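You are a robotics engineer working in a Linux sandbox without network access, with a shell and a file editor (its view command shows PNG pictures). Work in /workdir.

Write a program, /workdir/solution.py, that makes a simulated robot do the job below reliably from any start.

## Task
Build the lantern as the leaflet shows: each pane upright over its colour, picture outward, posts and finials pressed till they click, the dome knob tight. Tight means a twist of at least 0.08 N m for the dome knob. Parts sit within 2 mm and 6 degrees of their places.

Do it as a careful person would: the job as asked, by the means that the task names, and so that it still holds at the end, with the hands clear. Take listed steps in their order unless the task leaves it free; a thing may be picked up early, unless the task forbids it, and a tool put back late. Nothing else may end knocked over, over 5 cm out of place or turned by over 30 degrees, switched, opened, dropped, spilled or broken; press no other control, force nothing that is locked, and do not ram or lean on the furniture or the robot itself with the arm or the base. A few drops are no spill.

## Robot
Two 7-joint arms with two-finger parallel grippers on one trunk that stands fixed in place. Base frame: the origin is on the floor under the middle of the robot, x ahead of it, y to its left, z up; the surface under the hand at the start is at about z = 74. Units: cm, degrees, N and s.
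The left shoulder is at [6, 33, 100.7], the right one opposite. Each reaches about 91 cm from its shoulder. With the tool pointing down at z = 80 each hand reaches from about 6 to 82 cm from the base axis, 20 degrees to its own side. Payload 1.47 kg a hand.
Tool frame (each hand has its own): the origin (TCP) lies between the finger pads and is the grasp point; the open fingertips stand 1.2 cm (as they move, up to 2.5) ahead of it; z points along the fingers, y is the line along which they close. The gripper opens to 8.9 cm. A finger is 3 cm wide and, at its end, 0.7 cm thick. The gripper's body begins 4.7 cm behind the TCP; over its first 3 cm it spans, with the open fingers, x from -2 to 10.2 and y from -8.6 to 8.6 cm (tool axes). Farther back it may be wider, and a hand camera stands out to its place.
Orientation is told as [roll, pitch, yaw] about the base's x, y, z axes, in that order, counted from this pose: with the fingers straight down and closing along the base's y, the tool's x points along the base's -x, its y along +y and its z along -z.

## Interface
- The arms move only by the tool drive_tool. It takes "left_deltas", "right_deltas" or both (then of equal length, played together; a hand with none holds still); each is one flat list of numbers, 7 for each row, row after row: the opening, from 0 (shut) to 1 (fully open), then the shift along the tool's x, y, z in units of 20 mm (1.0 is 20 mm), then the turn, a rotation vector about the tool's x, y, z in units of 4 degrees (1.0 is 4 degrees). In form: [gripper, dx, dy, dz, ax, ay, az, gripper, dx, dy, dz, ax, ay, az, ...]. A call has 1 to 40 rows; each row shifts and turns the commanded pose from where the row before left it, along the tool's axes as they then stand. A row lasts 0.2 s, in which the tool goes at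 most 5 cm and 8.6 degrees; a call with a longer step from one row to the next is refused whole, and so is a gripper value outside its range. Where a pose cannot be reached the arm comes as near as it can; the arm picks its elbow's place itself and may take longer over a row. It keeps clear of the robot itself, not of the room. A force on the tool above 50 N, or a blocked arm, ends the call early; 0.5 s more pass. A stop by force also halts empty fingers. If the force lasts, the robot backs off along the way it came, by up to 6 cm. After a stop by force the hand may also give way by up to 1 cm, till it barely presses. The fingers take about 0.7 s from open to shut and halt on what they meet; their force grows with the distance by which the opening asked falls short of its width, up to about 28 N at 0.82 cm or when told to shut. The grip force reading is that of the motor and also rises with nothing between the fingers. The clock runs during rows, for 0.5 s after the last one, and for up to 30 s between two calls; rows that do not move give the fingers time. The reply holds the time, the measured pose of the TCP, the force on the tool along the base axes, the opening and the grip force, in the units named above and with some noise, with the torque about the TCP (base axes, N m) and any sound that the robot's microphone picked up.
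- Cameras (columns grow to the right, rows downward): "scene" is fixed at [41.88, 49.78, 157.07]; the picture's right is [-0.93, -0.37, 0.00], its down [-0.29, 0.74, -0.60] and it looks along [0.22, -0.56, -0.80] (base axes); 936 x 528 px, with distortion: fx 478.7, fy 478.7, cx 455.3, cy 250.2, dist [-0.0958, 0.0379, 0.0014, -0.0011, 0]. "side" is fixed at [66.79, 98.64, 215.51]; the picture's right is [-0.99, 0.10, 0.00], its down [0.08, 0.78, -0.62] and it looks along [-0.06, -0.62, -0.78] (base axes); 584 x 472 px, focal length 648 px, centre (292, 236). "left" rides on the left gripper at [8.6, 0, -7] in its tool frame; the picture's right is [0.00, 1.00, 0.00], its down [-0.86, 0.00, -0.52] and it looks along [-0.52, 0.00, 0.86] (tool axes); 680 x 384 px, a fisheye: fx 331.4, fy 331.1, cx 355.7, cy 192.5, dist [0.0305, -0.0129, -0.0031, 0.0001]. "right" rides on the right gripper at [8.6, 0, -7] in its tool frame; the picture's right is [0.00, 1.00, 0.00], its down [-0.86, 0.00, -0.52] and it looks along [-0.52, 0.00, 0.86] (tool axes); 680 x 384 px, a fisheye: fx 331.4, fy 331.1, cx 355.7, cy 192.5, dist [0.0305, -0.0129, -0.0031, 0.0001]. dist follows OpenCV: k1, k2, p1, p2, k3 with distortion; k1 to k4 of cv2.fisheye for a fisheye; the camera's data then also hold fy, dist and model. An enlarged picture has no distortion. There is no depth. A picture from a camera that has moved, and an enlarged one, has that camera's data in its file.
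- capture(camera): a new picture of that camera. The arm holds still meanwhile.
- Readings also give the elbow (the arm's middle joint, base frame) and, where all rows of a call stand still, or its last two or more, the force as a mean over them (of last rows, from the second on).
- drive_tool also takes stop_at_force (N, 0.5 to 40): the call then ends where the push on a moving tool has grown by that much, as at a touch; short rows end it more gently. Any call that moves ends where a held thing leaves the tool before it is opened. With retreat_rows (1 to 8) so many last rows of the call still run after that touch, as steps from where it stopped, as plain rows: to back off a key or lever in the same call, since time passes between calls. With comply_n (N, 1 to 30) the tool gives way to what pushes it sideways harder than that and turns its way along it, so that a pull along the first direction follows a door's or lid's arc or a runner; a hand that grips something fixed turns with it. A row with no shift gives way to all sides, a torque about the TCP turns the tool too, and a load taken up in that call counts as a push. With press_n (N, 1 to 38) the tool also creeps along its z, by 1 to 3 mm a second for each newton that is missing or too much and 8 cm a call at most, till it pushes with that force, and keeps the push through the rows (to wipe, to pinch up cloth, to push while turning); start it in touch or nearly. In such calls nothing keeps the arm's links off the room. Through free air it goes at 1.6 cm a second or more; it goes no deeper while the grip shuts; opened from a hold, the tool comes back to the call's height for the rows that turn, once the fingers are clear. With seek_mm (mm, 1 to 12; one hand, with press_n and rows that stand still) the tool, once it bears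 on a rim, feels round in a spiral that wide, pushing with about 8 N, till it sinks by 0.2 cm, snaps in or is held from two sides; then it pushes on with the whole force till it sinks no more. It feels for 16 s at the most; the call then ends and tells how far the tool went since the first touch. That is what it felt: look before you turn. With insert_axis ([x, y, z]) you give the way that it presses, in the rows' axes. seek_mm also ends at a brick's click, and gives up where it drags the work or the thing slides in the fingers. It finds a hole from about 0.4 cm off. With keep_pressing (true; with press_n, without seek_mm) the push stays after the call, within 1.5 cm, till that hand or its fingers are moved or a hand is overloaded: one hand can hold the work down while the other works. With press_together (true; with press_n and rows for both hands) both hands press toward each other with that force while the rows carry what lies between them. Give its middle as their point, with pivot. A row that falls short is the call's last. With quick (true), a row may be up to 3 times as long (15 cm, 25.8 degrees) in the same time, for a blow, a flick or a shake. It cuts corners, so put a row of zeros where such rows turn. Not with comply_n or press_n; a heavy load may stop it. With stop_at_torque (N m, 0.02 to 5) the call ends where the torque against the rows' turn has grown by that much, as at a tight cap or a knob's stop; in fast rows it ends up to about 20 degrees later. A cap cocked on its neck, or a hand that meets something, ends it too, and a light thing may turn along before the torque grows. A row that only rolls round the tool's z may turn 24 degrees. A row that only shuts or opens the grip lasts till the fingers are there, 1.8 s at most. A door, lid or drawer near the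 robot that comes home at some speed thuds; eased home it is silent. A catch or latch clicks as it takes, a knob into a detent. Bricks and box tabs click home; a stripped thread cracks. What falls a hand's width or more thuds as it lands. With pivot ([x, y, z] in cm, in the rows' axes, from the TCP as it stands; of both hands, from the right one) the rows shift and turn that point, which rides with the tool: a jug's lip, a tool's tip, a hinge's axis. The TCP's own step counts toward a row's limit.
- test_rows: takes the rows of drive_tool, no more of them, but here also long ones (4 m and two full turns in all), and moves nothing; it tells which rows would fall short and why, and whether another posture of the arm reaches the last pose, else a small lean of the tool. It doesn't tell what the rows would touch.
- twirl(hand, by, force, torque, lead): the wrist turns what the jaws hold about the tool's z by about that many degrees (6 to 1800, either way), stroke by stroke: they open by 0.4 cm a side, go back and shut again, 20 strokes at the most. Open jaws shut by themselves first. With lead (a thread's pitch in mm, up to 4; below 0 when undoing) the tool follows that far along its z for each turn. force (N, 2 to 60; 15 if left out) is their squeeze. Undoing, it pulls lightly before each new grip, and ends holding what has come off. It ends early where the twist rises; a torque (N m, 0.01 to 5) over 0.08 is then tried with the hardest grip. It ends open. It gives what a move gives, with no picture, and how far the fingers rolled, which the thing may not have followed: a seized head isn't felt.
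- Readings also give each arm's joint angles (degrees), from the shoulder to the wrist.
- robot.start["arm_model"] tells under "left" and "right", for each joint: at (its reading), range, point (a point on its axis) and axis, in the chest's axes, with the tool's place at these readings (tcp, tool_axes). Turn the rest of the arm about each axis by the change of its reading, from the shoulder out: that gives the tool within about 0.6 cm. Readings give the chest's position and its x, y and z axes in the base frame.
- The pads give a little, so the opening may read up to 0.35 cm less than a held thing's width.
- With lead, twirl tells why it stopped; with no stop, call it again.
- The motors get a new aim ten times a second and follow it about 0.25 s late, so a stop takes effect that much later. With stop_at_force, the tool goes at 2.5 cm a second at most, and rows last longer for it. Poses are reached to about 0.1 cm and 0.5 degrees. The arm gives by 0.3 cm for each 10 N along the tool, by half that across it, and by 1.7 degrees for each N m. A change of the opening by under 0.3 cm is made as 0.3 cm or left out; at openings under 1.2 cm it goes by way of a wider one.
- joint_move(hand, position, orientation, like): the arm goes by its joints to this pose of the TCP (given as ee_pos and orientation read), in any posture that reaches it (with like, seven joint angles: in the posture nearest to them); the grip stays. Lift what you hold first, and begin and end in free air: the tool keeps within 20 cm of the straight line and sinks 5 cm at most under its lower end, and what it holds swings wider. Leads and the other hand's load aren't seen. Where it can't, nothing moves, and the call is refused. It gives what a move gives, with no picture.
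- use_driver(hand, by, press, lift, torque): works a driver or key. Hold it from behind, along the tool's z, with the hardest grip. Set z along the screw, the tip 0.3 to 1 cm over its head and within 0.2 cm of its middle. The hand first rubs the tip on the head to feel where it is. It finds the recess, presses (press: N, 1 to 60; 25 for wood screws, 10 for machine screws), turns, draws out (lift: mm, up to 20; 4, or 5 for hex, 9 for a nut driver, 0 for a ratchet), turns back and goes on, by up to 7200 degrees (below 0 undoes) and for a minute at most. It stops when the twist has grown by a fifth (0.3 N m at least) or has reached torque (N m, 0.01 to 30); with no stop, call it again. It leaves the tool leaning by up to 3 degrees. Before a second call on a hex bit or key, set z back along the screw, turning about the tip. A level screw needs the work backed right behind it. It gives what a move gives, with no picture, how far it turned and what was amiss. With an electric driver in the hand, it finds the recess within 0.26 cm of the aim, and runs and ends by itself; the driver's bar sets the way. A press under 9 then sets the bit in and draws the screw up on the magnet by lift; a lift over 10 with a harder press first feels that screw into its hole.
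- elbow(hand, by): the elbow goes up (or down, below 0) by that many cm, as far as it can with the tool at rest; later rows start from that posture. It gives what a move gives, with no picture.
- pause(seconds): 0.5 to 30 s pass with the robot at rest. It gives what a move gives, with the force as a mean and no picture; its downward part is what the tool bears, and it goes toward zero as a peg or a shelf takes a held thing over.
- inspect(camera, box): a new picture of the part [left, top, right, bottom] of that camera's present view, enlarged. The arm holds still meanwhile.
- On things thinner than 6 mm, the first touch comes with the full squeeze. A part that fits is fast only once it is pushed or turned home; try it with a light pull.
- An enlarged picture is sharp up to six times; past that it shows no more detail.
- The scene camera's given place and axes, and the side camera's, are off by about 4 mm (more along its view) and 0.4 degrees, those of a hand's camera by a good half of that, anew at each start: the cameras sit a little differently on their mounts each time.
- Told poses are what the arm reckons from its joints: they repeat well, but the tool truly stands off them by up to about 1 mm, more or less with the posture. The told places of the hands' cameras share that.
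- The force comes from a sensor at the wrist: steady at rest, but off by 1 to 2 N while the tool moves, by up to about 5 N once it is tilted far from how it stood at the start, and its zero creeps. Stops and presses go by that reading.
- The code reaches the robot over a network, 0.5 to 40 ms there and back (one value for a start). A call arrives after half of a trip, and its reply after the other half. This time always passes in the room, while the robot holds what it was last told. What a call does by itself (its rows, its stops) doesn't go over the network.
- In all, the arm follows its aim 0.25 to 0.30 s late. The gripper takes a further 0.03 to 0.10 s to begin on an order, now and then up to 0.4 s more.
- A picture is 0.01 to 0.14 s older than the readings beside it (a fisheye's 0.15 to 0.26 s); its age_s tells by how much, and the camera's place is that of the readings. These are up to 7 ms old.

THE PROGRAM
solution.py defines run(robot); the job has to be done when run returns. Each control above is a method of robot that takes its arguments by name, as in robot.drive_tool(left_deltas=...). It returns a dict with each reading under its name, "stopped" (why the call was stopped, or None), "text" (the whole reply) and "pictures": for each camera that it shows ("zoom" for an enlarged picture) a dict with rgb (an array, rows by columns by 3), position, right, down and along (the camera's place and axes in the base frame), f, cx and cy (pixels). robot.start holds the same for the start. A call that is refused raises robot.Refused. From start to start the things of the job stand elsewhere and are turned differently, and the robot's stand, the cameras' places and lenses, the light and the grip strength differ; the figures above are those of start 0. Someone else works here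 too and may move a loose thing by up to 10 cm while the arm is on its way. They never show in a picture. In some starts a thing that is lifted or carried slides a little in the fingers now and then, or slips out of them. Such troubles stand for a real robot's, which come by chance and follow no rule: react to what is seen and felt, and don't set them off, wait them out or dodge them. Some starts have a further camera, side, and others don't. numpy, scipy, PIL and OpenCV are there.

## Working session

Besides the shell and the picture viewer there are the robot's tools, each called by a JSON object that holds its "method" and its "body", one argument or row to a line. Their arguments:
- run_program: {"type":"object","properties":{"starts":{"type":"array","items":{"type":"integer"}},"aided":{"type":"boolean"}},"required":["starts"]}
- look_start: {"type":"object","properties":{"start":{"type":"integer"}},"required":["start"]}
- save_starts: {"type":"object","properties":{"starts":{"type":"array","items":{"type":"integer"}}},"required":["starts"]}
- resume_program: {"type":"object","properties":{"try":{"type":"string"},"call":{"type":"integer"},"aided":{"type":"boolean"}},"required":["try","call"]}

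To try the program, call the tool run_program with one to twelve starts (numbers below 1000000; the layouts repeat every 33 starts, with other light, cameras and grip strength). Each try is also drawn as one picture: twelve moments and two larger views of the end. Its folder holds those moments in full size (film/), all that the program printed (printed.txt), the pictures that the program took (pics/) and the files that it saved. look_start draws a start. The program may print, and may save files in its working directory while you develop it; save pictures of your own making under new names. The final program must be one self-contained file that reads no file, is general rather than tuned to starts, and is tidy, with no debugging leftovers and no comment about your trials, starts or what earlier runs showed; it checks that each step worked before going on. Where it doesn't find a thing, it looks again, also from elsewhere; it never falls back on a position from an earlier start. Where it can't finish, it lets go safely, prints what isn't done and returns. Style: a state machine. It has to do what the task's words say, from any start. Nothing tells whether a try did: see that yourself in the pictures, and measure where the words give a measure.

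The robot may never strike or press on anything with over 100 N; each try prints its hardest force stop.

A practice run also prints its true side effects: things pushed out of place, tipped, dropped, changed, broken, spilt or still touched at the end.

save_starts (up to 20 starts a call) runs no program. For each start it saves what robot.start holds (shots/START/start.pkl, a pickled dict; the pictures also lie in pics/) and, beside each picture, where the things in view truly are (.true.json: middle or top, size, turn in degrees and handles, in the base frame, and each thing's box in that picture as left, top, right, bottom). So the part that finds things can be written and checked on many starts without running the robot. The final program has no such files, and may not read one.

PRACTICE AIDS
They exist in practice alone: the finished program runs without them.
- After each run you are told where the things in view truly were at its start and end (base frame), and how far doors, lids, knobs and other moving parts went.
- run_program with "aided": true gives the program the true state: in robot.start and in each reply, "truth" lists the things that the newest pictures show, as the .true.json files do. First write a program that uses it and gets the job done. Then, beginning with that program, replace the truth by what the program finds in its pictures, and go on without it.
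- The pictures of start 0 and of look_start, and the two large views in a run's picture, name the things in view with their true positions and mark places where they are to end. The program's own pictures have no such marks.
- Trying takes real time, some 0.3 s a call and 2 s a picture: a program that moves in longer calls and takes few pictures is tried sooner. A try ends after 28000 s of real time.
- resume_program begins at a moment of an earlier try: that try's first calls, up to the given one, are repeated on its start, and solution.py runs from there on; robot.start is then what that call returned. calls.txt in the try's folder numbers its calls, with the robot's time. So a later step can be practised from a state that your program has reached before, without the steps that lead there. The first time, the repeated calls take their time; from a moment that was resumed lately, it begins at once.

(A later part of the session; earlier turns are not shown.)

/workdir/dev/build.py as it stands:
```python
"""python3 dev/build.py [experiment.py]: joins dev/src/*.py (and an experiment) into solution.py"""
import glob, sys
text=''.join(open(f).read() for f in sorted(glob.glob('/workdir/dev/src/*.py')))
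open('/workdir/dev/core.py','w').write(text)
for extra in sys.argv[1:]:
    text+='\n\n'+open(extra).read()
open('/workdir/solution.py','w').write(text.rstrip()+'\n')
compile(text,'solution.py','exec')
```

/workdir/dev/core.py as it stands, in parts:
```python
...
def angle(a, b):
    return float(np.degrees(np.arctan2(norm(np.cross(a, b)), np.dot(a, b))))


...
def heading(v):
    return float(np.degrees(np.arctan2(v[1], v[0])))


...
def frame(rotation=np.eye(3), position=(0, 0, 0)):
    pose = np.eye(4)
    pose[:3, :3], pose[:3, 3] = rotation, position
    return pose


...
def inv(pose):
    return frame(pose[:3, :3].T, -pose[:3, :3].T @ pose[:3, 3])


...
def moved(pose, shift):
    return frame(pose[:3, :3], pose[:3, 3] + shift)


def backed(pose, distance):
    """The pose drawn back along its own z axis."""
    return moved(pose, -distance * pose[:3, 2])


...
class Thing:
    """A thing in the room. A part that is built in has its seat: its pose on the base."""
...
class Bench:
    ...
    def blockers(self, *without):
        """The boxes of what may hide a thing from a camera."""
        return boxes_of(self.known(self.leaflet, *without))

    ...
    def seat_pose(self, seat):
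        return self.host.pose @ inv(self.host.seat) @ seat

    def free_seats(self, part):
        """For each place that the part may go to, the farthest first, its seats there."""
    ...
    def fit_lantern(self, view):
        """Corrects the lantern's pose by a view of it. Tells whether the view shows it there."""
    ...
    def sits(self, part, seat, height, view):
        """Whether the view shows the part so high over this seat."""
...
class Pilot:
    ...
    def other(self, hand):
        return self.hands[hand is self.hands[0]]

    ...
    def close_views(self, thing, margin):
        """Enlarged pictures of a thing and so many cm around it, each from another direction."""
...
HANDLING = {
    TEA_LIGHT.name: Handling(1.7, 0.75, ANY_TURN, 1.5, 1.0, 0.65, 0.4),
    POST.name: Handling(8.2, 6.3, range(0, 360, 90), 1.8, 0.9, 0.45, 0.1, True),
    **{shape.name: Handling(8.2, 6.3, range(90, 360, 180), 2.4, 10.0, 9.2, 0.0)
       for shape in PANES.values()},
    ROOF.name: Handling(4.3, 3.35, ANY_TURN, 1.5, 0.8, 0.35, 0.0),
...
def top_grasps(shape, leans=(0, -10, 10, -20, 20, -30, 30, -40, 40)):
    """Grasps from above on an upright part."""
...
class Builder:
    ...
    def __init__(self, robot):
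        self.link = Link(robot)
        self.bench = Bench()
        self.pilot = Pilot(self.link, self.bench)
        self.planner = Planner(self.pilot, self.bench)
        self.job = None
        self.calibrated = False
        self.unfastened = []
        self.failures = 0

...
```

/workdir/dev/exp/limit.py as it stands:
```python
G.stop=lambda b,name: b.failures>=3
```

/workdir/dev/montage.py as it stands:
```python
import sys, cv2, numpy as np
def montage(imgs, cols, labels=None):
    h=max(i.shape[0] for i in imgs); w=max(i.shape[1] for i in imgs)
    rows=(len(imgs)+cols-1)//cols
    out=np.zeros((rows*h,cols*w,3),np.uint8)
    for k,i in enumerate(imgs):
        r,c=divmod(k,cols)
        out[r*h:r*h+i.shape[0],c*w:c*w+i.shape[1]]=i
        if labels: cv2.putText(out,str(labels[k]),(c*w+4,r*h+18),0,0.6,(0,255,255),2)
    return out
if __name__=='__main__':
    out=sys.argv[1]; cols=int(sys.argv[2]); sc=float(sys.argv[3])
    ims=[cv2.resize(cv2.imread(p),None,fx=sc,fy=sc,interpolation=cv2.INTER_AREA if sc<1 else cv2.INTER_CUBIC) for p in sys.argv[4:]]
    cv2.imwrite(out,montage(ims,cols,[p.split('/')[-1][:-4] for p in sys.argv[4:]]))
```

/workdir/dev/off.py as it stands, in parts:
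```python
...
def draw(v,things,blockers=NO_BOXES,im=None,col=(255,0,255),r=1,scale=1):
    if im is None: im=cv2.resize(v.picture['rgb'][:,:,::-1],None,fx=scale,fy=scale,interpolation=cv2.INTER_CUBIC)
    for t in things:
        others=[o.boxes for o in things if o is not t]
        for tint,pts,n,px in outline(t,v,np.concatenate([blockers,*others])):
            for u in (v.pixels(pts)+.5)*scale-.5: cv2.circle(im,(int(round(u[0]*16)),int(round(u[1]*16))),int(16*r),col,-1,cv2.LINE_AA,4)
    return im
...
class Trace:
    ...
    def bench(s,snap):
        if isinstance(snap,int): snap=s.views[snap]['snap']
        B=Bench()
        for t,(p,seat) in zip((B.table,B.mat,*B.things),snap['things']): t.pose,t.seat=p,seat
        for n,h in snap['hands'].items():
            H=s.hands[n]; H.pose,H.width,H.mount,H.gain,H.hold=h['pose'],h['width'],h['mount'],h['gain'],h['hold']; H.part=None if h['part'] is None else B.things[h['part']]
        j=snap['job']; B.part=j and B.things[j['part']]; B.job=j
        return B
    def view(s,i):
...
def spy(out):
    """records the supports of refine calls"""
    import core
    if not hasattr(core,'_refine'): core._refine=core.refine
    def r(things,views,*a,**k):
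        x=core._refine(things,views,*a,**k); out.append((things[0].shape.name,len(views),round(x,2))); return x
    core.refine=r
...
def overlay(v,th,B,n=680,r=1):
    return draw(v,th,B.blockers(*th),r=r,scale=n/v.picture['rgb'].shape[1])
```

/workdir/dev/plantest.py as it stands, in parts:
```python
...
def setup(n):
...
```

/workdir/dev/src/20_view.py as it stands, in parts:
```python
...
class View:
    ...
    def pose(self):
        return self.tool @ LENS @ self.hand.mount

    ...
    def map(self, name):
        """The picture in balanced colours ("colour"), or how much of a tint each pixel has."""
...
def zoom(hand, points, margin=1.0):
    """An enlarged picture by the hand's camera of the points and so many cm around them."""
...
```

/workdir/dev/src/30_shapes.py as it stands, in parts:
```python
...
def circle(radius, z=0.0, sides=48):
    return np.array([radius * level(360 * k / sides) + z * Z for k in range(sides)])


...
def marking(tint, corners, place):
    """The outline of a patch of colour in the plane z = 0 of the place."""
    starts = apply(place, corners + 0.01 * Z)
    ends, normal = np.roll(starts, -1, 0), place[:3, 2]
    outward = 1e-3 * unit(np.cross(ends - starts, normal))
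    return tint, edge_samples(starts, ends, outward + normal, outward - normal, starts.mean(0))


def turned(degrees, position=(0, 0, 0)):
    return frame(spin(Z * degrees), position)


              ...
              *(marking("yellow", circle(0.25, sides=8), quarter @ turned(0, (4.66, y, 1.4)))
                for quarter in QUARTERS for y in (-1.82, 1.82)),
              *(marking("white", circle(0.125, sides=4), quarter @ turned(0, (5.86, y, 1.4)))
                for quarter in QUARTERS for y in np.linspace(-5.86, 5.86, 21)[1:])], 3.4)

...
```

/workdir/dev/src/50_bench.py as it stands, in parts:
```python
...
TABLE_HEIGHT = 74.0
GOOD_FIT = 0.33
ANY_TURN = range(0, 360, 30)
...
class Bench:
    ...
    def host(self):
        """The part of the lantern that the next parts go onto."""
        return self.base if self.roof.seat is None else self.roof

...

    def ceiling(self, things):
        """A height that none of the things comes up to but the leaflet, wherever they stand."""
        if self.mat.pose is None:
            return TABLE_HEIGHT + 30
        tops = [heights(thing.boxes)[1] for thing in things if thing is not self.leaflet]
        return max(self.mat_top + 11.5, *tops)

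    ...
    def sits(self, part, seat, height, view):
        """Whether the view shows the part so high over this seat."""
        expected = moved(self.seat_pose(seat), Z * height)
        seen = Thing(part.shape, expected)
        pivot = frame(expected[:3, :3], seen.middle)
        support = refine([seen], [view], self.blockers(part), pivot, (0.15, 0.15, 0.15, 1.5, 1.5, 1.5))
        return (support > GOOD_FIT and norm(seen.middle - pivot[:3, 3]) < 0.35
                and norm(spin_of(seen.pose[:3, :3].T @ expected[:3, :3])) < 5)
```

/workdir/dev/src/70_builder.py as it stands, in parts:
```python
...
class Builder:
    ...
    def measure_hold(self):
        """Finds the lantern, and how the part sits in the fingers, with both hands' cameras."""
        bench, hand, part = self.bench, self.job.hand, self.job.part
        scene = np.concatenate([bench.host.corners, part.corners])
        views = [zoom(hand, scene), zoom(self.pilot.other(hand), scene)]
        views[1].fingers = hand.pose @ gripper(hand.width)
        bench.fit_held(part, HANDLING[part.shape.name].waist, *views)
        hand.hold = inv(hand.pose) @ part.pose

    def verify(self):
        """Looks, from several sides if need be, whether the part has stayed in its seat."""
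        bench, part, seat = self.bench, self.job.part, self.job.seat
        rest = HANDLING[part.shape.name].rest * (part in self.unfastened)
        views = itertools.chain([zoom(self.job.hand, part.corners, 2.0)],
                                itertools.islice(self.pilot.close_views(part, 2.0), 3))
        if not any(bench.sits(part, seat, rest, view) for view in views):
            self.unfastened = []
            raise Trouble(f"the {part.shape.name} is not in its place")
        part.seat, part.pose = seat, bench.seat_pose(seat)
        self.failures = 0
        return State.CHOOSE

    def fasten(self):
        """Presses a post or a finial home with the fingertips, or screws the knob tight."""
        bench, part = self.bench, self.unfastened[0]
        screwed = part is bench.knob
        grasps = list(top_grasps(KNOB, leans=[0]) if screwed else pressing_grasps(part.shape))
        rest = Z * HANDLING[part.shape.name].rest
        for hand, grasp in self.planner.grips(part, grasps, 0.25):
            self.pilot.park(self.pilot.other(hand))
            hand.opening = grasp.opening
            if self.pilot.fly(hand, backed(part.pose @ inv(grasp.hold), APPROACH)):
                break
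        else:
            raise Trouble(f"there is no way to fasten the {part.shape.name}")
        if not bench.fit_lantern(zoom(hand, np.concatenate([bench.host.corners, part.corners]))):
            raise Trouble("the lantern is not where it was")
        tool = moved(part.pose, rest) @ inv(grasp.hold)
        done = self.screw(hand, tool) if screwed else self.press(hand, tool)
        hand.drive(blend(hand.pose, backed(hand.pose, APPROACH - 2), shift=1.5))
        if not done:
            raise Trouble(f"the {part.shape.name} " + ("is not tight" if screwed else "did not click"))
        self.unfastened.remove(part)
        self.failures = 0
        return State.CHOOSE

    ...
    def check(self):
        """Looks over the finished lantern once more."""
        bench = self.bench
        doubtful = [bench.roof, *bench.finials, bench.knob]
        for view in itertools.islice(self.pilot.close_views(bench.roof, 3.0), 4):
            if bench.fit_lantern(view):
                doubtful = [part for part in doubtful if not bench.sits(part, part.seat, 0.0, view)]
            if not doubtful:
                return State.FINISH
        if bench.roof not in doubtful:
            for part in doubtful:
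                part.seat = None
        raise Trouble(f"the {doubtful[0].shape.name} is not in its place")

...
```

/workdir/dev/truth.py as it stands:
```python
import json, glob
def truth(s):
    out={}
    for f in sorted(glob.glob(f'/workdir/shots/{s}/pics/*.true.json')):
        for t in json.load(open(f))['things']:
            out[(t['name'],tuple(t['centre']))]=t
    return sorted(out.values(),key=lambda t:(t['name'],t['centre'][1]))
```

```bash
cd /workdir; python3 - <<'E'
import re
p='dev/src/30_shapes.py'; s=open(p).read()
s=s.replace('''                for quarter in QUARTERS for y in (-1.82, 1.82)),
              *(marking("white", circle(0.125, sides=4), quarter @ turned(0, (5.86, y, 1.4)))
                for quarter in QUARTERS for y in np.linspace(-5.86, 5.86, 21)[1:])], 3.4)''','''                for quarter in QUARTERS for y in (-1.82, 1.82))], 3.4)''')
open(p,'w').write(s)
E
python3 dev/build.py; grep -v "HEARD" runs/022_start200/keep/log.txt | cut -c1-170 | sed -n '/roof right seat\|roof left seat/,$p' | grep -v "fly\|view" | head -170; cat /tmp/c.py /tmp/b.py
```

```text
 532  834.0 PICK [812s] roof right seat [53.9 -3.9 86. ] cost 0.0
 535  838.4    fit roof x1 support 0.87 [ 0.01  0.06 -0.42] [-0.5 -0.  -0. ]
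 538  844.9    grip 0.00 -> 3.39 [-0.4  0.   0.5]
 539  846.5 JOIN [822s]
 543  851.8    fit base x1 support 0.81 [0.11 0.01 0.05] [ 0.   0.2 -0.2]
 543  851.8    fit base x1 support 0.82 [ 0.05 -0.09  0.01] [-0.  -0.  -0.1]
 543  851.8    fit roof x2 support 0.44 [ 0.07 -0.03 -0.13] [ 0.3 -0.9  0. ]
 543  851.8    fit roof x2 support 0.44 [ 0.08 -0.03 -0.15] [ 0.4 -1.   0. ]
 554  867.1    feel 0.75 left -0.02 z 91.93 force [-0.8 -0.2  1.4] aside [0.03 0.08] calls 7
 558  872.5    feel 0.64 left 0.33 z 91.62 force [-0.1 -0.6  6. ] aside [0.02 0.01] calls 4
 561  876.4    grip 5.00 -> 4.99 [-0.  -0.1  1.6]
 562  878.8 VERIFY [861s]
 563  878.8    fit roof x1 support 0.84 [ 0.02  0.13 -0.13] [-0.   0.1  0.1]
 563  878.8 CHOOSE [862s]
 569  887.8    found finial [38.   -3.38 75.71] tilt 90 heading 140 0.5s
 570  887.8 PICK [869s] finial right mat [ 50.5 -26.8  75. ] cost 0.9
 573  892.9    fit finial x1 support 0.82 [-0.13  0.05  0.09] [-0.8  1.7  0. ]
 576  899.5    grip 0.00 -> 1.72 [ 0.  -0.1  0.1]
 577  901.0 SET_DOWN [879s]
 586  916.0    feel 1.20 left 0.68 z 77.56 force [-1.4 -0.   5.5] aside [-0.01  0.01] calls 6
 588  918.7    grip 3.15 -> 3.12 [-0.1  0.2  0. ]
 589  921.1 CHOOSE [899s]
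 595  931.7    found finial [ 50.51 -26.84  75.69] tilt 0 heading 0 0.6s
 596  931.7 PICK [907s] finial right seat [58.6  0.9 87.4] cost 0.0
 599  938.8    fit finial x1 support 0.63 [ 0.   -0.08  0.09] [ 0.5  0.1 -0. ]
 602  945.2    grip 0.00 -> 1.79 [-0.  -0.1  0.1]
 603  946.7 JOIN [918s]
 607  953.1    fit roof x1 support 0.84 [ 0.01  0.12 -0.  ] [-0.  -0.1 -0. ]
 607  953.1    fit roof x1 support 0.71 [-0.33 -0.29 -0.06] [0.1 0.  0. ]
 607  953.1    fit finial x2 support 0.77 [-0.04 -0.02  0.07] [-0.4 -2.7  0. ]
 607  953.1    fit finial x2 support 0.77 [-0.03 -0.02  0.06] [-0.4 -2.9 -0. ]
 616  965.1    feel 0.65 left 0.03 z 90.69 force [ 0.1 -0.2  0.2] aside [ 0.02 -0.02] calls 5
 621  970.9    feel 0.56 left 0.20 z 90.33 force [ 0.2 -0.4  4.9] aside [ 0.02 -0.01] calls 5
 625  976.0    grip 3.35 -> 3.28 [ 0.1 -0.3  0.2]
 626  978.3 VERIFY [964s]
 627  978.3    fit finial x1 support 0.52 [-0.05 -0.16  0.12] [ 0.4  0.2 -0.2]
 627  978.3 CHOOSE [965s]
 627  978.3 FASTEN [965s]
 630  983.5    fit roof x1 support 0.82 [-0.11 -0.05 -0.13] [-0.1  0.1  0.1]
 639  995.3    feel 1.50 left 0.98 z 92.69 force [-1.8  0.1 11.3] aside [ 0.02 -0.04] calls 8
 643 1000.4 CHOOSE [994s]
 649 1009.5    found finial [38.73 -9.04 75.59] tilt 90 heading -180 0.6s
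 650 1009.5 PICK [1003s] finial right mat [ 50.5 -26.8  75. ] cost 0.9
 653 1014.0    fit finial x1 support 0.84 [-0.14 -0.02  0.13] [ 0.9  1.1 -0.2]
 656 1020.4    grip 0.00 -> 1.72 [0. 0. 0.]
 657 1022.0 SET_DOWN [1012s]
 666 1038.0    feel 1.20 left 0.63 z 77.51 force [-0.1  0.   2. ] aside [0.01 0.  ] calls 6
 668 1040.7    grip 3.15 -> 3.12 [-0.   0.   0.1]
 669 1043.0 CHOOSE [1035s]
 675 1053.5    found finial [ 50.43 -27.01  75.69] tilt 0 heading 0 0.6s
 676 1053.5 PICK [1044s] finial right seat [58.7 -8.6 87.2] cost 0.0
 679 1060.5    fit finial x1 support 0.64 [ 0.01 -0.07  0.09] [ 0.5  0.1 -0. ]
 684 1069.7    grip 0.00 -> 1.79 [0.  0.1 0. ]
 685 1071.3 JOIN [1056s]
 689 1076.8    fit roof x1 support 0.74 [ 0.15 -0.02  0.01] [-0.3  0.2 -0.2]
 689 1076.8    fit roof x1 support 0.15 [0.07 0.14 0.05] [ 0.5  0.3 -2.2]
 689 1076.8    fit finial x1 support 0.76 [ 0.04  0.01 -0.03] [-0.6 -0.6  0. ]
 689 1076.8    fit finial x1 support 0.76 [ 0.05  0.   -0.04] [-0.5 -0.8 -0. ]
 696 1085.9    feel 0.65 left -0.01 z 90.79 force [ 0.2 -0.2  1.1] aside [0. 0.] calls 6
 702 1092.9    feel 0.54 left 0.04 z 90.29 force [-0.3 -0.1  4.2] aside [ 0.04 -0.01] calls 6
 705 1096.8    grip 3.35 -> 3.28 [-0.  -0.1  0.2]
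 706 1099.2 VERIFY [1098s]
 707 1099.2    fit finial x1 support 0.20 [-0.08 -0.19  0.19] [-0.4  1.1  0. ]
 710 1102.9    fit finial x1 support 0.16 [-0.07 -0.13  0.19] [1.4 0.1 0.1]
 713 1108.4    fit finial x1 support 0.26 [0.02 0.06 0.14] [0.3 4.3 0.2]
 716 1115.7    fit finial x1 support 0.22 [-0.16  0.02 -0.07] [ 0.5 -2.2  0. ]
 716 1115.7 !! TROUBLE the finial is not in its place
 716 1115.7 RECOVER [1111s]
 716 1115.7 SURVEY [1111s]
 737 1160.5    survey missing ['finial'] 5s
 737 1160.5      mat [51.5, -3.9, 74.3] t0 h-0 | base [53.9, -3.8, 75.7] t0 h1 | leafle [86.6, -4.9, 87.6] t0 h6 | post r [64.1, -25.5, 75.5] t0 h0 | pane r [42.9, 17.6, 
 737 1160.5 !! TROUBLE the finial is not to be seen
 737 1160.5 RECOVER [1151s]
 737 1160.5 SURVEY [1151s]
 760 1216.1    survey missing ['finial'] 5s
 760 1216.1      mat [51.5, -3.9, 74.3] t0 h-0 | base [53.9, -3.9, 75.7] t0 h1 | leafle [86.6, -3.9, 87.6] t0 h6 | post r [64.1, -25.5, 75.6] t0 h0 | pane r [42.9, 17.5, 
 760 1216.1 CHOOSE [1197s]
 769 1240.7    found finial [ 39.67 -19.23  75.59] tilt 89 heading 176 0.6s
 770 1240.7 PICK [1214s] finial right mat [ 48.4 -26.8  75. ] cost 0.9
 773 1245.2    fit finial x1 support 0.85 [-0.13  0.    0.12] [ 1.9 -0.   0.2]
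 776 1251.6    grip 0.00 -> 1.72 [-0.  -0.1  0.1]
 777 1253.2 SET_DOWN [1223s]
 787 1270.1    feel 1.20 left 0.62 z 77.48 force [-1.3 -0.5  6.3] aside [ 0.03 -0.02] calls 7
 789 1272.8    grip 3.15 -> 3.12 [-0.1  0.1  0.2]
 790 1275.2 CHOOSE [1246s]
 796 1285.6    found finial [ 48.49 -26.87  75.69] tilt 0 heading 0 0.5s
 797 1285.6 PICK [1254s] finial right seat [58.7 -8.5 87.3] cost 0.0
 800 1292.6    fit finial x1 support 0.65 [ 0.01 -0.07  0.1 ] [ 0.6  0.1 -0. ]
 803 1299.0    grip 0.00 -> 1.79 [ 0.  -0.1  0.1]
 804 1300.6 JOIN [1265s]
 808 1304.8    fit roof x1 support 0.81 [ 0.1  -0.04 -0.01] [-0.  -0.3  0. ]
 808 1304.8    fit roof x1 support 0.74 [-0.42 -0.22 -0.09] [ 0.  -0.1  0. ]
 808 1304.8    fit finial x2 support 0.65 [-0.07 -0.07  0.05] [0.5 0.2 0. ]
 808 1304.8    fit finial x2 support 0.65 [-0.07 -0.07  0.05] [0.5 0.2 0. ]
 813 1311.8    feel 0.65 left 0.62 z 91.24 force [0.7 0.7 4.1] aside [0.   0.01] calls 3
 821 1321.7    feel 0.65 left 0.62 z 91.23 force [-0.6 -0.2  4.5] aside [0.02 0.  ] calls 2
 831 1334.1    feel 0.65 left 0.61 z 91.22 force [-0.8  0.2  5.8] aside [-0.02  0.02] calls 3
 841 1346.5    feel 0.65 left 0.60 z 91.22 force [-0.9  1.1  5.6] aside [-0.02  0.01] calls 3
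 849 1356.2    feel 0.65 left 0.60 z 91.22 force [-0.2 -0.7  4.4] aside [ 0.02 -0.03] calls 3
 859 1368.8    feel 0.65 left 0.58 z 91.23 force [-1.6 -0.3  4.6] aside [ 0.   -0.01] calls 3
 869 1381.2    feel 0.65 left 0.62 z 91.22 force [-0.4  0.1  5.4] aside [ 0.04 -0.04] calls 3
 872 1384.7 !! TROUBLE the finial does not go in
 872 1384.7 RECOVER [1459s]
import sys; sys.path.insert(0,'/workdir/dev')
from off import *
T=Trace(sys.argv[1]); ims=[]; show=list(map(int,sys.argv[2:]))
for i in joins(T):
    B,own,other,before,out=replay_join(T,i)
    e=inv(own.tool)@B.part.pose; e0=inv(own.tool)@before
    print(i,B.part.shape.name,out,(e[:3,3]-e0[:3,3]).round(2),spin_of(e[:3,:3]@e0[:3,:3].T).round(1))
    if i in show: ims+=[overlay(v,[B.part,B.host],B) for v in (own,other)]
if ims: cv2.imwrite('view/a.png',montage(ims[::2]+ims[1::2],len(ims)//2))
import sys; sys.path.insert(0,'/workdir/dev')
from off import *
T=Trace(sys.argv[1]); ims=[]
for i in map(int,sys.argv[2:]):
    B=T.bench(i); v=T.view(i)
    th=[t for t in B.known() if t.shape.edges and (t is B.host or t is B.part or t in B.finials or (t in B.posts and B.host is B.base))]
    im=draw(v,th,B.blockers(*th),r=1); cv2.putText(im,f'{i} {T.views[i]["snap"]["state"]}',(5,20),0,0.7,(0,255,255),2); ims.append(im)
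cv2.imwrite('view/a.png',montage(ims,3))
```

```bash
cd /workdir; cat > /tmp/e.py <<'E'
import sys; sys.path.insert(0,'/workdir/dev')
from off import *
T=Trace(sys.argv[1]); ims=[]
for i,v in enumerate(T.views):
    if v['snap']['state']!='verify': continue
    B=T.bench(i); w=T.view(i); out=[]; spy(out); part=B.part; seat=B.job['seat']
    rest=HANDLING[part.shape.name].rest*(B.things.index(part) in v['snap']['unfastened'])
    ok=B.sits(part,seat,rest,w); print(i,part.shape.name,ok,out,w.picture['rgb'].shape)
    if part.shape.name=='finial':
        seen=Thing(part.shape,moved(B.seat_pose(seat),Z*rest)); import core
        core._refine([seen],[w],B.blockers(part),frame(seen.pose[:3,:3],seen.middle),(0.15,.15,.15,1.5,1.5,1.5))
        ims.append(draw(w,[seen],B.blockers(part),scale=420/w.picture['rgb'].shape[1]))
cv2.imwrite('view/a.png',montage(ims,3))
E
python3 /tmp/e.py runs/022_start200
```

```text
19 tea light True [('tea light', 1, 0.81)] (395, 395, 3)
26 post True [('post', 1, 0.84)] (519, 519, 3)
31 post True [('post', 1, 0.82)] (517, 517, 3)
36 post True [('post', 1, 0.91)] (524, 524, 3)
41 post True [('post', 1, 0.9)] (521, 521, 3)
46 green pane True [('green pane', 1, 0.66)] (680, 680, 3)
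50 blue pane True [('blue pane', 1, 0.84)] (680, 680, 3)
54 red pane True [('red pane', 1, 0.71)] (680, 680, 3)
58 yellow pane True [('yellow pane', 1, 0.66)] (680, 680, 3)
62 roof True [('roof', 1, 0.83)] (680, 680, 3)
71 finial True [('finial', 1, 0.68)] (256, 256, 3)
81 finial False [('finial', 1, 0.48)] (257, 257, 3)
82 finial False [('finial', 1, 0.54)] (269, 269, 3)
83 finial False [('finial', 1, 0.52)] (250, 250, 3)
84 finial False [('finial', 1, 0.53)] (266, 266, 3)
```

View /workdir/view/a.png

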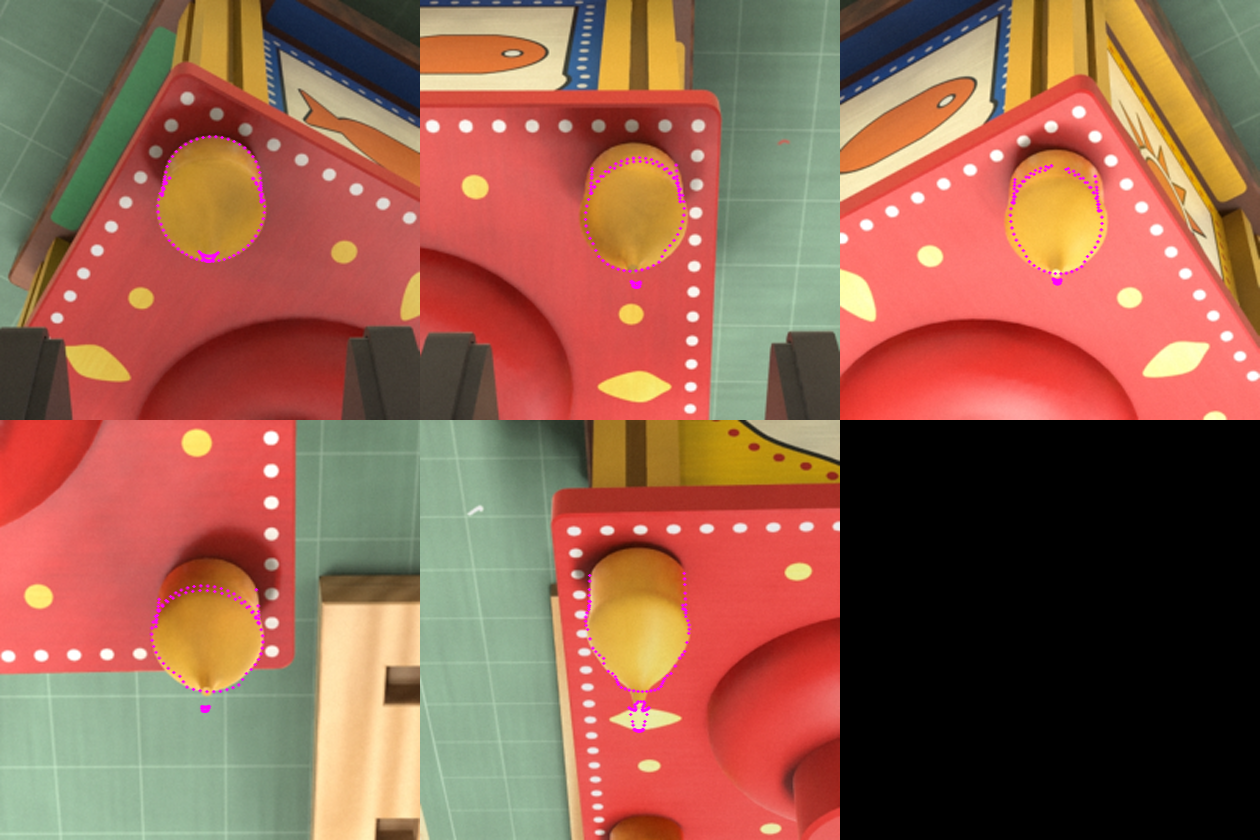

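```bash
cd /workdir; cat > /tmp/f.py <<'E'
import sys; sys.path.insert(0,'/workdir/dev')
from off import *
T=Trace(sys.argv[1]); ims=[]
for i in map(int,sys.argv[2:]):
    B=T.bench(i); w=T.view(i); out=[]; spy(out); tr=T.views[i]['snap']['truth']
    t=[x for x in tr or [] if x['name'] in('lantern roof',)]
    before=B.roof.pose
    B.fit_lantern(w)
    print(i,T.views[i]['hand'],T.views[i]['snap']['state'],out,before[:3,3],B.roof.pose[:3,3],heading(B.roof.pose[:3,0]).__round__(1),[(x['centre'],x['yaw'],x['size']) for x in t])
    ims.append(overlay(w,[B.roof],B,n=640))
cv2.imwrite('view/a.png',montage(ims,2))
E
python3 /tmp/f.py runs/022_start200 62 69 70 72 79 80
```

```text
62 right verify [('base', 1, 0.87)] [53.951 -3.846 86.052] [53.951 -3.846 86.052] 91.1 [([53.9, -3.9, 88.8], 1.0, [12.4, 12.4, 5.6])]
69 right join [('roof', 1, 0.84)] [54.012 -3.874 85.985] [53.92  -3.834 85.969] 90.9 [([53.9, -3.9, 88.8], 1.0, [12.4, 12.4, 5.6])]
70 left join [('roof', 1, 0.7)] [54.012 -3.874 85.985] [54.112 -4.084 85.947] 90.9 [([53.9, -3.9, 88.8], 1.0, [12.4, 12.4, 5.6])]
72 right fasten [('roof', 1, 0.81)] [53.888 -3.862 85.936] [53.94  -3.918 85.857] 91.2 [([53.9, -3.9, 88.8], 1.0, [12.4, 12.4, 5.6])]
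79 right join [('roof', 1, 0.84)] [53.943 -3.967 85.804] [53.968 -3.834 85.971] 91.5 [([53.9, -3.9, 88.8], 1.0, [12.4, 12.4, 5.6])]
80 left join [('roof', 1, 0.75)] [53.943 -3.967 85.804] [54.092 -4.029 85.939] 90.9 [([53.9, -3.9, 88.8], 1.0, [12.4, 12.4, 5.6])]
```

View /workdir/view/a.png

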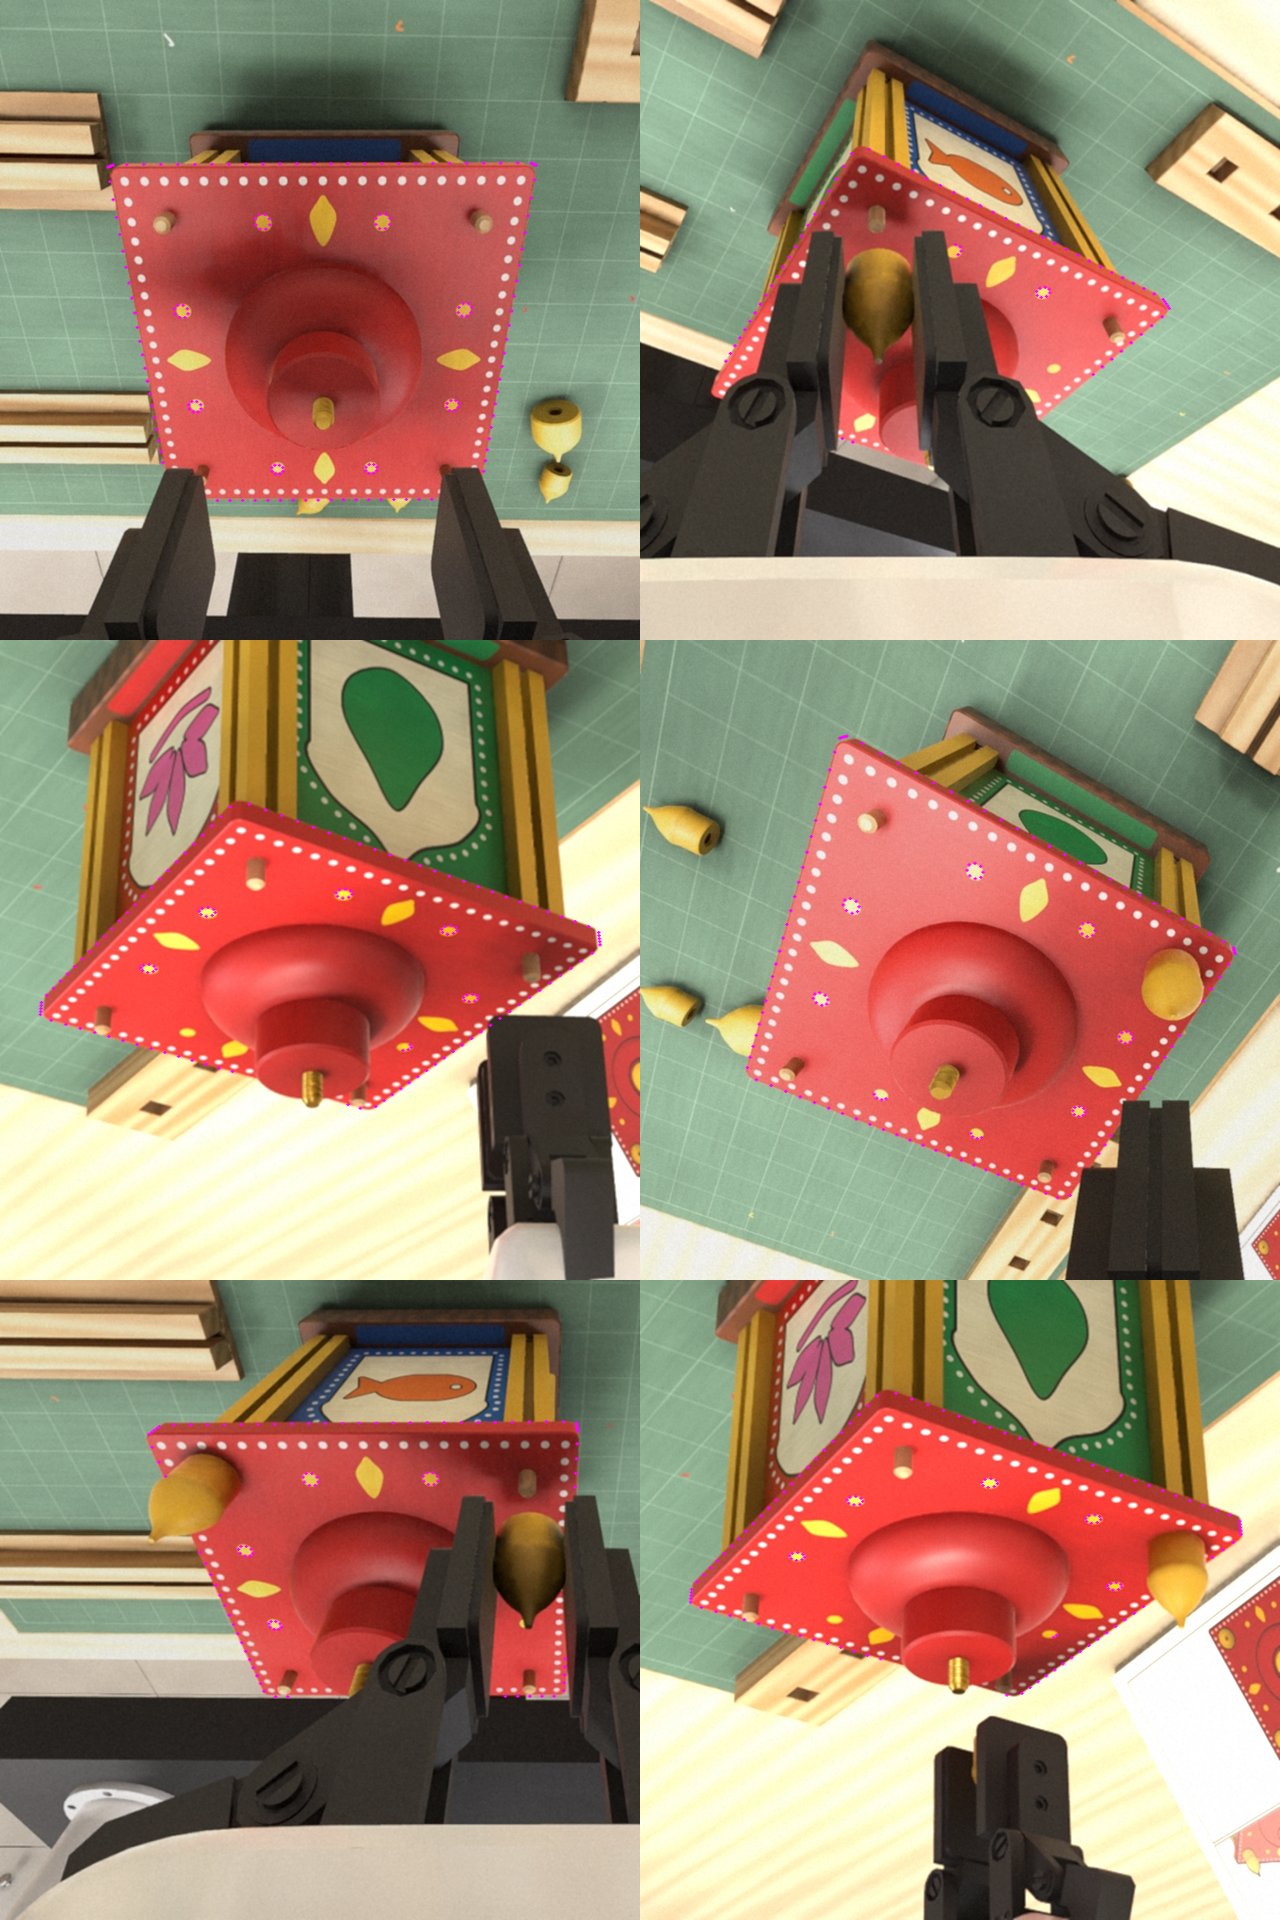

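```bash
cd /workdir; cat > /tmp/g.py <<'E'
import sys; sys.path.insert(0,'/workdir/dev')
from plantest import *
for n in (13,15,17,23,29,6,19,26,1,7):
    F,link,B,P,pl,b=setup(n); part=B.panes['blue']; how=HANDLING[part.shape.name]; goal=B.seat_pose(B.free_seats(part)[0][0])
    print(n,b,P.hands[0].chain.shoulder,P.hands[0].chain.length,P.hands[0].chain.wrist_back,P.hands[0].chain.wrist_aside)
    for h in P.hands:
        rows=[]
        for g in top_grasps(part.shape):
            t=part.pose@inv(g.hold); u=goal@inv(g.hold); s=h.chain.slack
            r=(s(t),s(backed(t,6)),s(moved(t,Z*2.4)),s(moved(u,Z*10.3)),s(moved(u,Z*11.8)))
            rows.append((min(r),np.round(r,1),round(angle(t[:3,2],-Z)),round(heading(t[:3,0])),round(g.cost,1)))
        for r in sorted(rows,key=lambda r:-r[0])[:1]: print('   ',h.name,r[1:])
E
python3 /tmp/g.py
```

```text
13 [64.  -4.  74.8] [  6.003 -32.988 100.71 ] 64.88302169736555 24.678315557610134 7.600444703859255
    right (array([-2.9, -3.2, -3.2, -1.7, -2.2]), 10, 90, 1.7)
    left (array([2.5, 0.6, 2.1, 1.1, 0.7]), 20, 90, 2.9)
15 [64.  -4.  74.8] [  6.013 -32.988 100.68 ] 64.89080065337204 24.679999999975323 7.595894842814096
    right (array([-2.9, -3.2, -3.2, -1.7, -2.2]), 10, 90, 1.7)
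    left (array([2.5, 0.6, 2.1, 1.2, 0.7]), 20, 90, 2.9)
17 [64.  -9.  74.8] [  6.013 -32.988 100.7  ] 64.87674768090676 24.678409137268545 7.601469644709649
    right (array([-0.3, -0.7, -0.6,  0.4, -0.1]), 10, 90, 1.7)
    left (array([ 0.6, -1.4,  0.2, -1.3, -1.7]), 20, 90, 3.6)
23 [64.  -9.  74.8] [  6.013 -32.998 100.7  ] 64.87781253648726 24.679242099499135 7.599468919706448
    right (array([-0.3, -0.7, -0.6,  0.4, -0.1]), 10, 90, 1.7)
    left (array([ 0.6, -1.4,  0.2, -1.3, -1.7]), 20, 90, 3.6)
29 [64.  -4.  74.8] [  6.003 -32.998 100.71 ] 64.88927451081928 24.674864942407723 7.599661744507759
    right (array([-2.9, -3.2, -3.2, -1.7, -2.2]), 10, 90, 1.7)
    left (array([2.5, 0.6, 2.1, 1.1, 0.7]), 20, 90, 2.9)
6 [64.   1.  74.8] [  6.023 -32.988 100.7  ] 64.8806100863786 24.67493803848383 7.601911023429158
    right (array([-5.7, -5.9, -6. , -4.1, -4.6]), 10, 90, 1.7)
    left (array([4.5, 2.7, 4.1, 3. , 2.5]), 20, 90, 2.9)
19 [64.   1.  74.8] [  6.003 -32.998 100.72 ] 64.88645168860748 24.683237532170068 7.60530758676061
    right (array([-5.7, -5.9, -6. , -4.1, -4.6]), 10, 90, 1.7)
    left (array([4.5, 2.7, 4.1, 3. , 2.5]), 20, 90, 2.9)
26 [64.   1.  74.8] [  6.003 -32.988 100.7  ] 64.88447020928389 24.671660383449563 7.6019926625491365
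    right (array([-5.7, -5.9, -6. , -4.1, -4.6]), 10, 90, 1.7)
    left (array([4.5, 2.7, 4.1, 2.9, 2.5]), 20, 90, 2.9)
1 [64.   6.  74.8] [  6.003 -32.998 100.7  ] 64.87757842803134 24.6802538373649 7.598841283079292
    right (array([-8.7, -8.9, -9. , -6.8, -7.2]), 10, 90, 1.7)
    left (array([6.2, 4.5, 5.8, 4.4, 4. ]), 20, 90, 2.9)
7 [64.   6.  74.8] [  6.013 -32.988 100.7  ] 64.88120524641639 24.675028981901193 7.599839689280501
    right (array([-8.7, -8.9, -9. , -6.8, -7.2]), 10, 90, 1.7)
    left (array([6.2, 4.5, 5.8, 4.4, 4. ]), 20, 90, 2.9)
```

```bash
cd /workdir; python3 - <<'E'
p='dev/src/70_builder.py'; s=open(p).read()
s=s.replace('''        views = itertools.chain([zoom(self.job.hand, part.corners, 2.0)],
                                itertools.islice(self.pilot.close_views(part, 2.0), 3))
''','''        views = itertools.chain([zoom(self.job.hand, bench.scene(part))],
                                itertools.islice(self.pilot.close_views(part, 8.0), 3))
''')
s=s.replace('''        scene = np.concatenate([bench.host.corners, part.corners])
        views = [zoom(hand, scene), zoom(self.pilot.other(hand), scene)]
''','''        views = [zoom(one, bench.scene(part)) for one in (hand, self.pilot.other(hand))]
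''')
s=s.replace('''zoom(hand, np.concatenate([bench.host.corners, part.corners]))''','''zoom(hand, bench.scene(part))''')
s=s.replace('''            if bench.fit_lantern(view):
                doubtful = [part for part in doubtful if not bench.sits(part, part.seat, 0.0, view)]
''','''            doubtful = [part for part in doubtful if not bench.sits(part, part.seat, 0.0, view)]
''')
open(p,'w').write(s)
p='dev/src/50_bench.py'; s=open(p).read()
s=s.replace('''    def ceiling(self, things):''','''    def scene(self, part):
        """The corners of the part and of what it goes onto."""
        return np.concatenate([self.host.corners, part.corners])

    def ceiling(self, things):''')
s=s.replace('''        """Whether the view shows the part so high over this seat."""
''','''        """Whether the view shows the part so high over this seat."""
        self.fit_lantern(view)
''')
s=s.replace("GOOD_FIT = 0.33","GOOD_FIT = 0.3")
open(p,'w').write(s)
E
python3 dev/build.py; python3 /tmp/e.py runs/022_start200; python3 dev/build.py dev/exp/trace.py dev/exp/limit.py
```

```text
19 tea light True [('base', 1, 0.7), ('tea light', 1, 0.82)] (395, 395, 3)
26 post True [('base', 1, 0.76), ('post', 1, 0.84)] (519, 519, 3)
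31 post True [('base', 1, 0.8), ('post', 1, 0.82)] (517, 517, 3)
36 post True [('base', 1, 0.89), ('post', 1, 0.92)] (524, 524, 3)
41 post True [('base', 1, 0.83), ('post', 1, 0.9)] (521, 521, 3)
46 green pane True [('base', 1, 0.86), ('green pane', 1, 0.66)] (680, 680, 3)
50 blue pane True [('base', 1, 0.8), ('blue pane', 1, 0.84)] (680, 680, 3)
54 red pane True [('base', 1, 0.84), ('red pane', 1, 0.71)] (680, 680, 3)
58 yellow pane True [('base', 1, 0.81), ('yellow pane', 1, 0.66)] (680, 680, 3)
62 roof True [('base', 1, 0.87), ('roof', 1, 0.84)] (680, 680, 3)
71 finial True [('roof', 1, 0.84), ('finial', 1, 0.67)] (256, 256, 3)
81 finial False [('roof', 1, 0.38), ('finial', 1, 0.03)] (257, 257, 3)
82 finial False [('roof', 1, 0.4), ('finial', 1, 0.03)] (269, 269, 3)
83 finial False [('roof', 1, 0.55), ('finial', 1, 0.16)] (250, 250, 3)
84 finial False [('roof', 1, 0.65), ('finial', 1, 0.2)] (266, 266, 3)
```

```bash
cd /workdir; cat > /tmp/h.py <<'E'
import sys; sys.path.insert(0,'/workdir/dev')
from off import *
T=Trace(sys.argv[1]); ims=[]
for i in map(int,sys.argv[2:]):
    B=T.bench(i); w=T.view(i); part=B.part; seat=B.job['seat']; tr=T.views[i]['snap']['truth']
    seen=Thing(part.shape,moved(B.seat_pose(seat),Z*0.2))
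    print(i,B.roof.pose[:3,3],heading(B.roof.pose[:3,0]),seen.pose[:3,3],[(x['name'],x['centre'],x['yaw'],x['tilt']) for x in tr or [] if x['name'] in('lantern roof','corner finial')],w.tool[:3,3])
    ims.append(draw(w,[seen,B.roof],B.blockers(part,B.roof),scale=420/w.picture['rgb'].shape[1]))
cv2.imwrite('view/a.png',montage(ims,3))
E
python3 /tmp/h.py runs/022_start200 71 81 82 83 84
```

```text
71 [53.888 -3.862 85.936] 90.94064356537557 [58.509  0.91  87.546] [('lantern roof', [53.9, -3.9, 88.8], 1.0, 0), ('corner finial', [38.2, -9.1, 75.7], 89.0, 90), ('corner finial', [58.6, 0.9, 89.0], 35.0, 0), ('corner finial', [37.0, -37.0, 75.7], -28.0, 90), ('corner finial', [39.2, -19.2, 75.7], 85.0, 90)] [58.29  0.61 96.46]
81 [53.956 -3.812 85.943] 91.3477158419312 [58.757 -8.4   87.658] [('lantern roof', [53.9, -3.9, 88.8], 1.0, 0), ('corner finial', [58.7, -8.5, 89.0], 4.0, 0), ('corner finial', [58.5, 0.9, 88.9], 35.0, 0), ('corner finial', [37.0, -37.0, 75.7], -28.0, 90), ('corner finial', [39.2, -19.2, 75.7], 85.0, 90)] [58.58 -8.48 96.33]
82 [53.956 -3.812 85.943] 91.3477158419312 [58.757 -8.4   87.658] [('lantern roof', [53.9, -3.9, 88.8], 1.0, 0), ('corner finial', [58.7, -8.5, 89.0], 4.0, 0), ('corner finial', [58.5, 0.9, 88.9], 35.0, 0), ('corner finial', [37.0, -37.0, 75.7], -28.0, 90), ('corner finial', [39.2, -19.2, 75.7], 85.0, 90)] [ 62.1  -10.32 101.92]
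83 [53.956 -3.812 85.943] 91.3477158419312 [58.757 -8.4   87.658] [('lantern roof', [53.9, -3.9, 88.8], 1.0, 0), ('corner finial', [58.7, -8.5, 89.0], 4.0, 0), ('corner finial', [58.5, 0.9, 88.9], 35.0, 0), ('corner finial', [37.0, -37.0, 75.7], -28.0, 90), ('corner finial', [39.2, -19.2, 75.7], 85.0, 90)] [ 58.87  -4.63 101.97]
84 [53.956 -3.812 85.943] 91.3477158419312 [58.757 -8.4   87.658] [('lantern roof', [53.9, -3.9, 88.8], 1.0, 0), ('corner finial', [58.7, -8.5, 89.0], 4.0, 0), ('corner finial', [58.5, 0.9, 88.9], 35.0, 0), ('corner finial', [37.0, -37.0, 75.7], -28.0, 90), ('corner finial', [39.2, -19.2, 75.7], 85.0, 90)] [ 58.84 -16.58  99.81]
```

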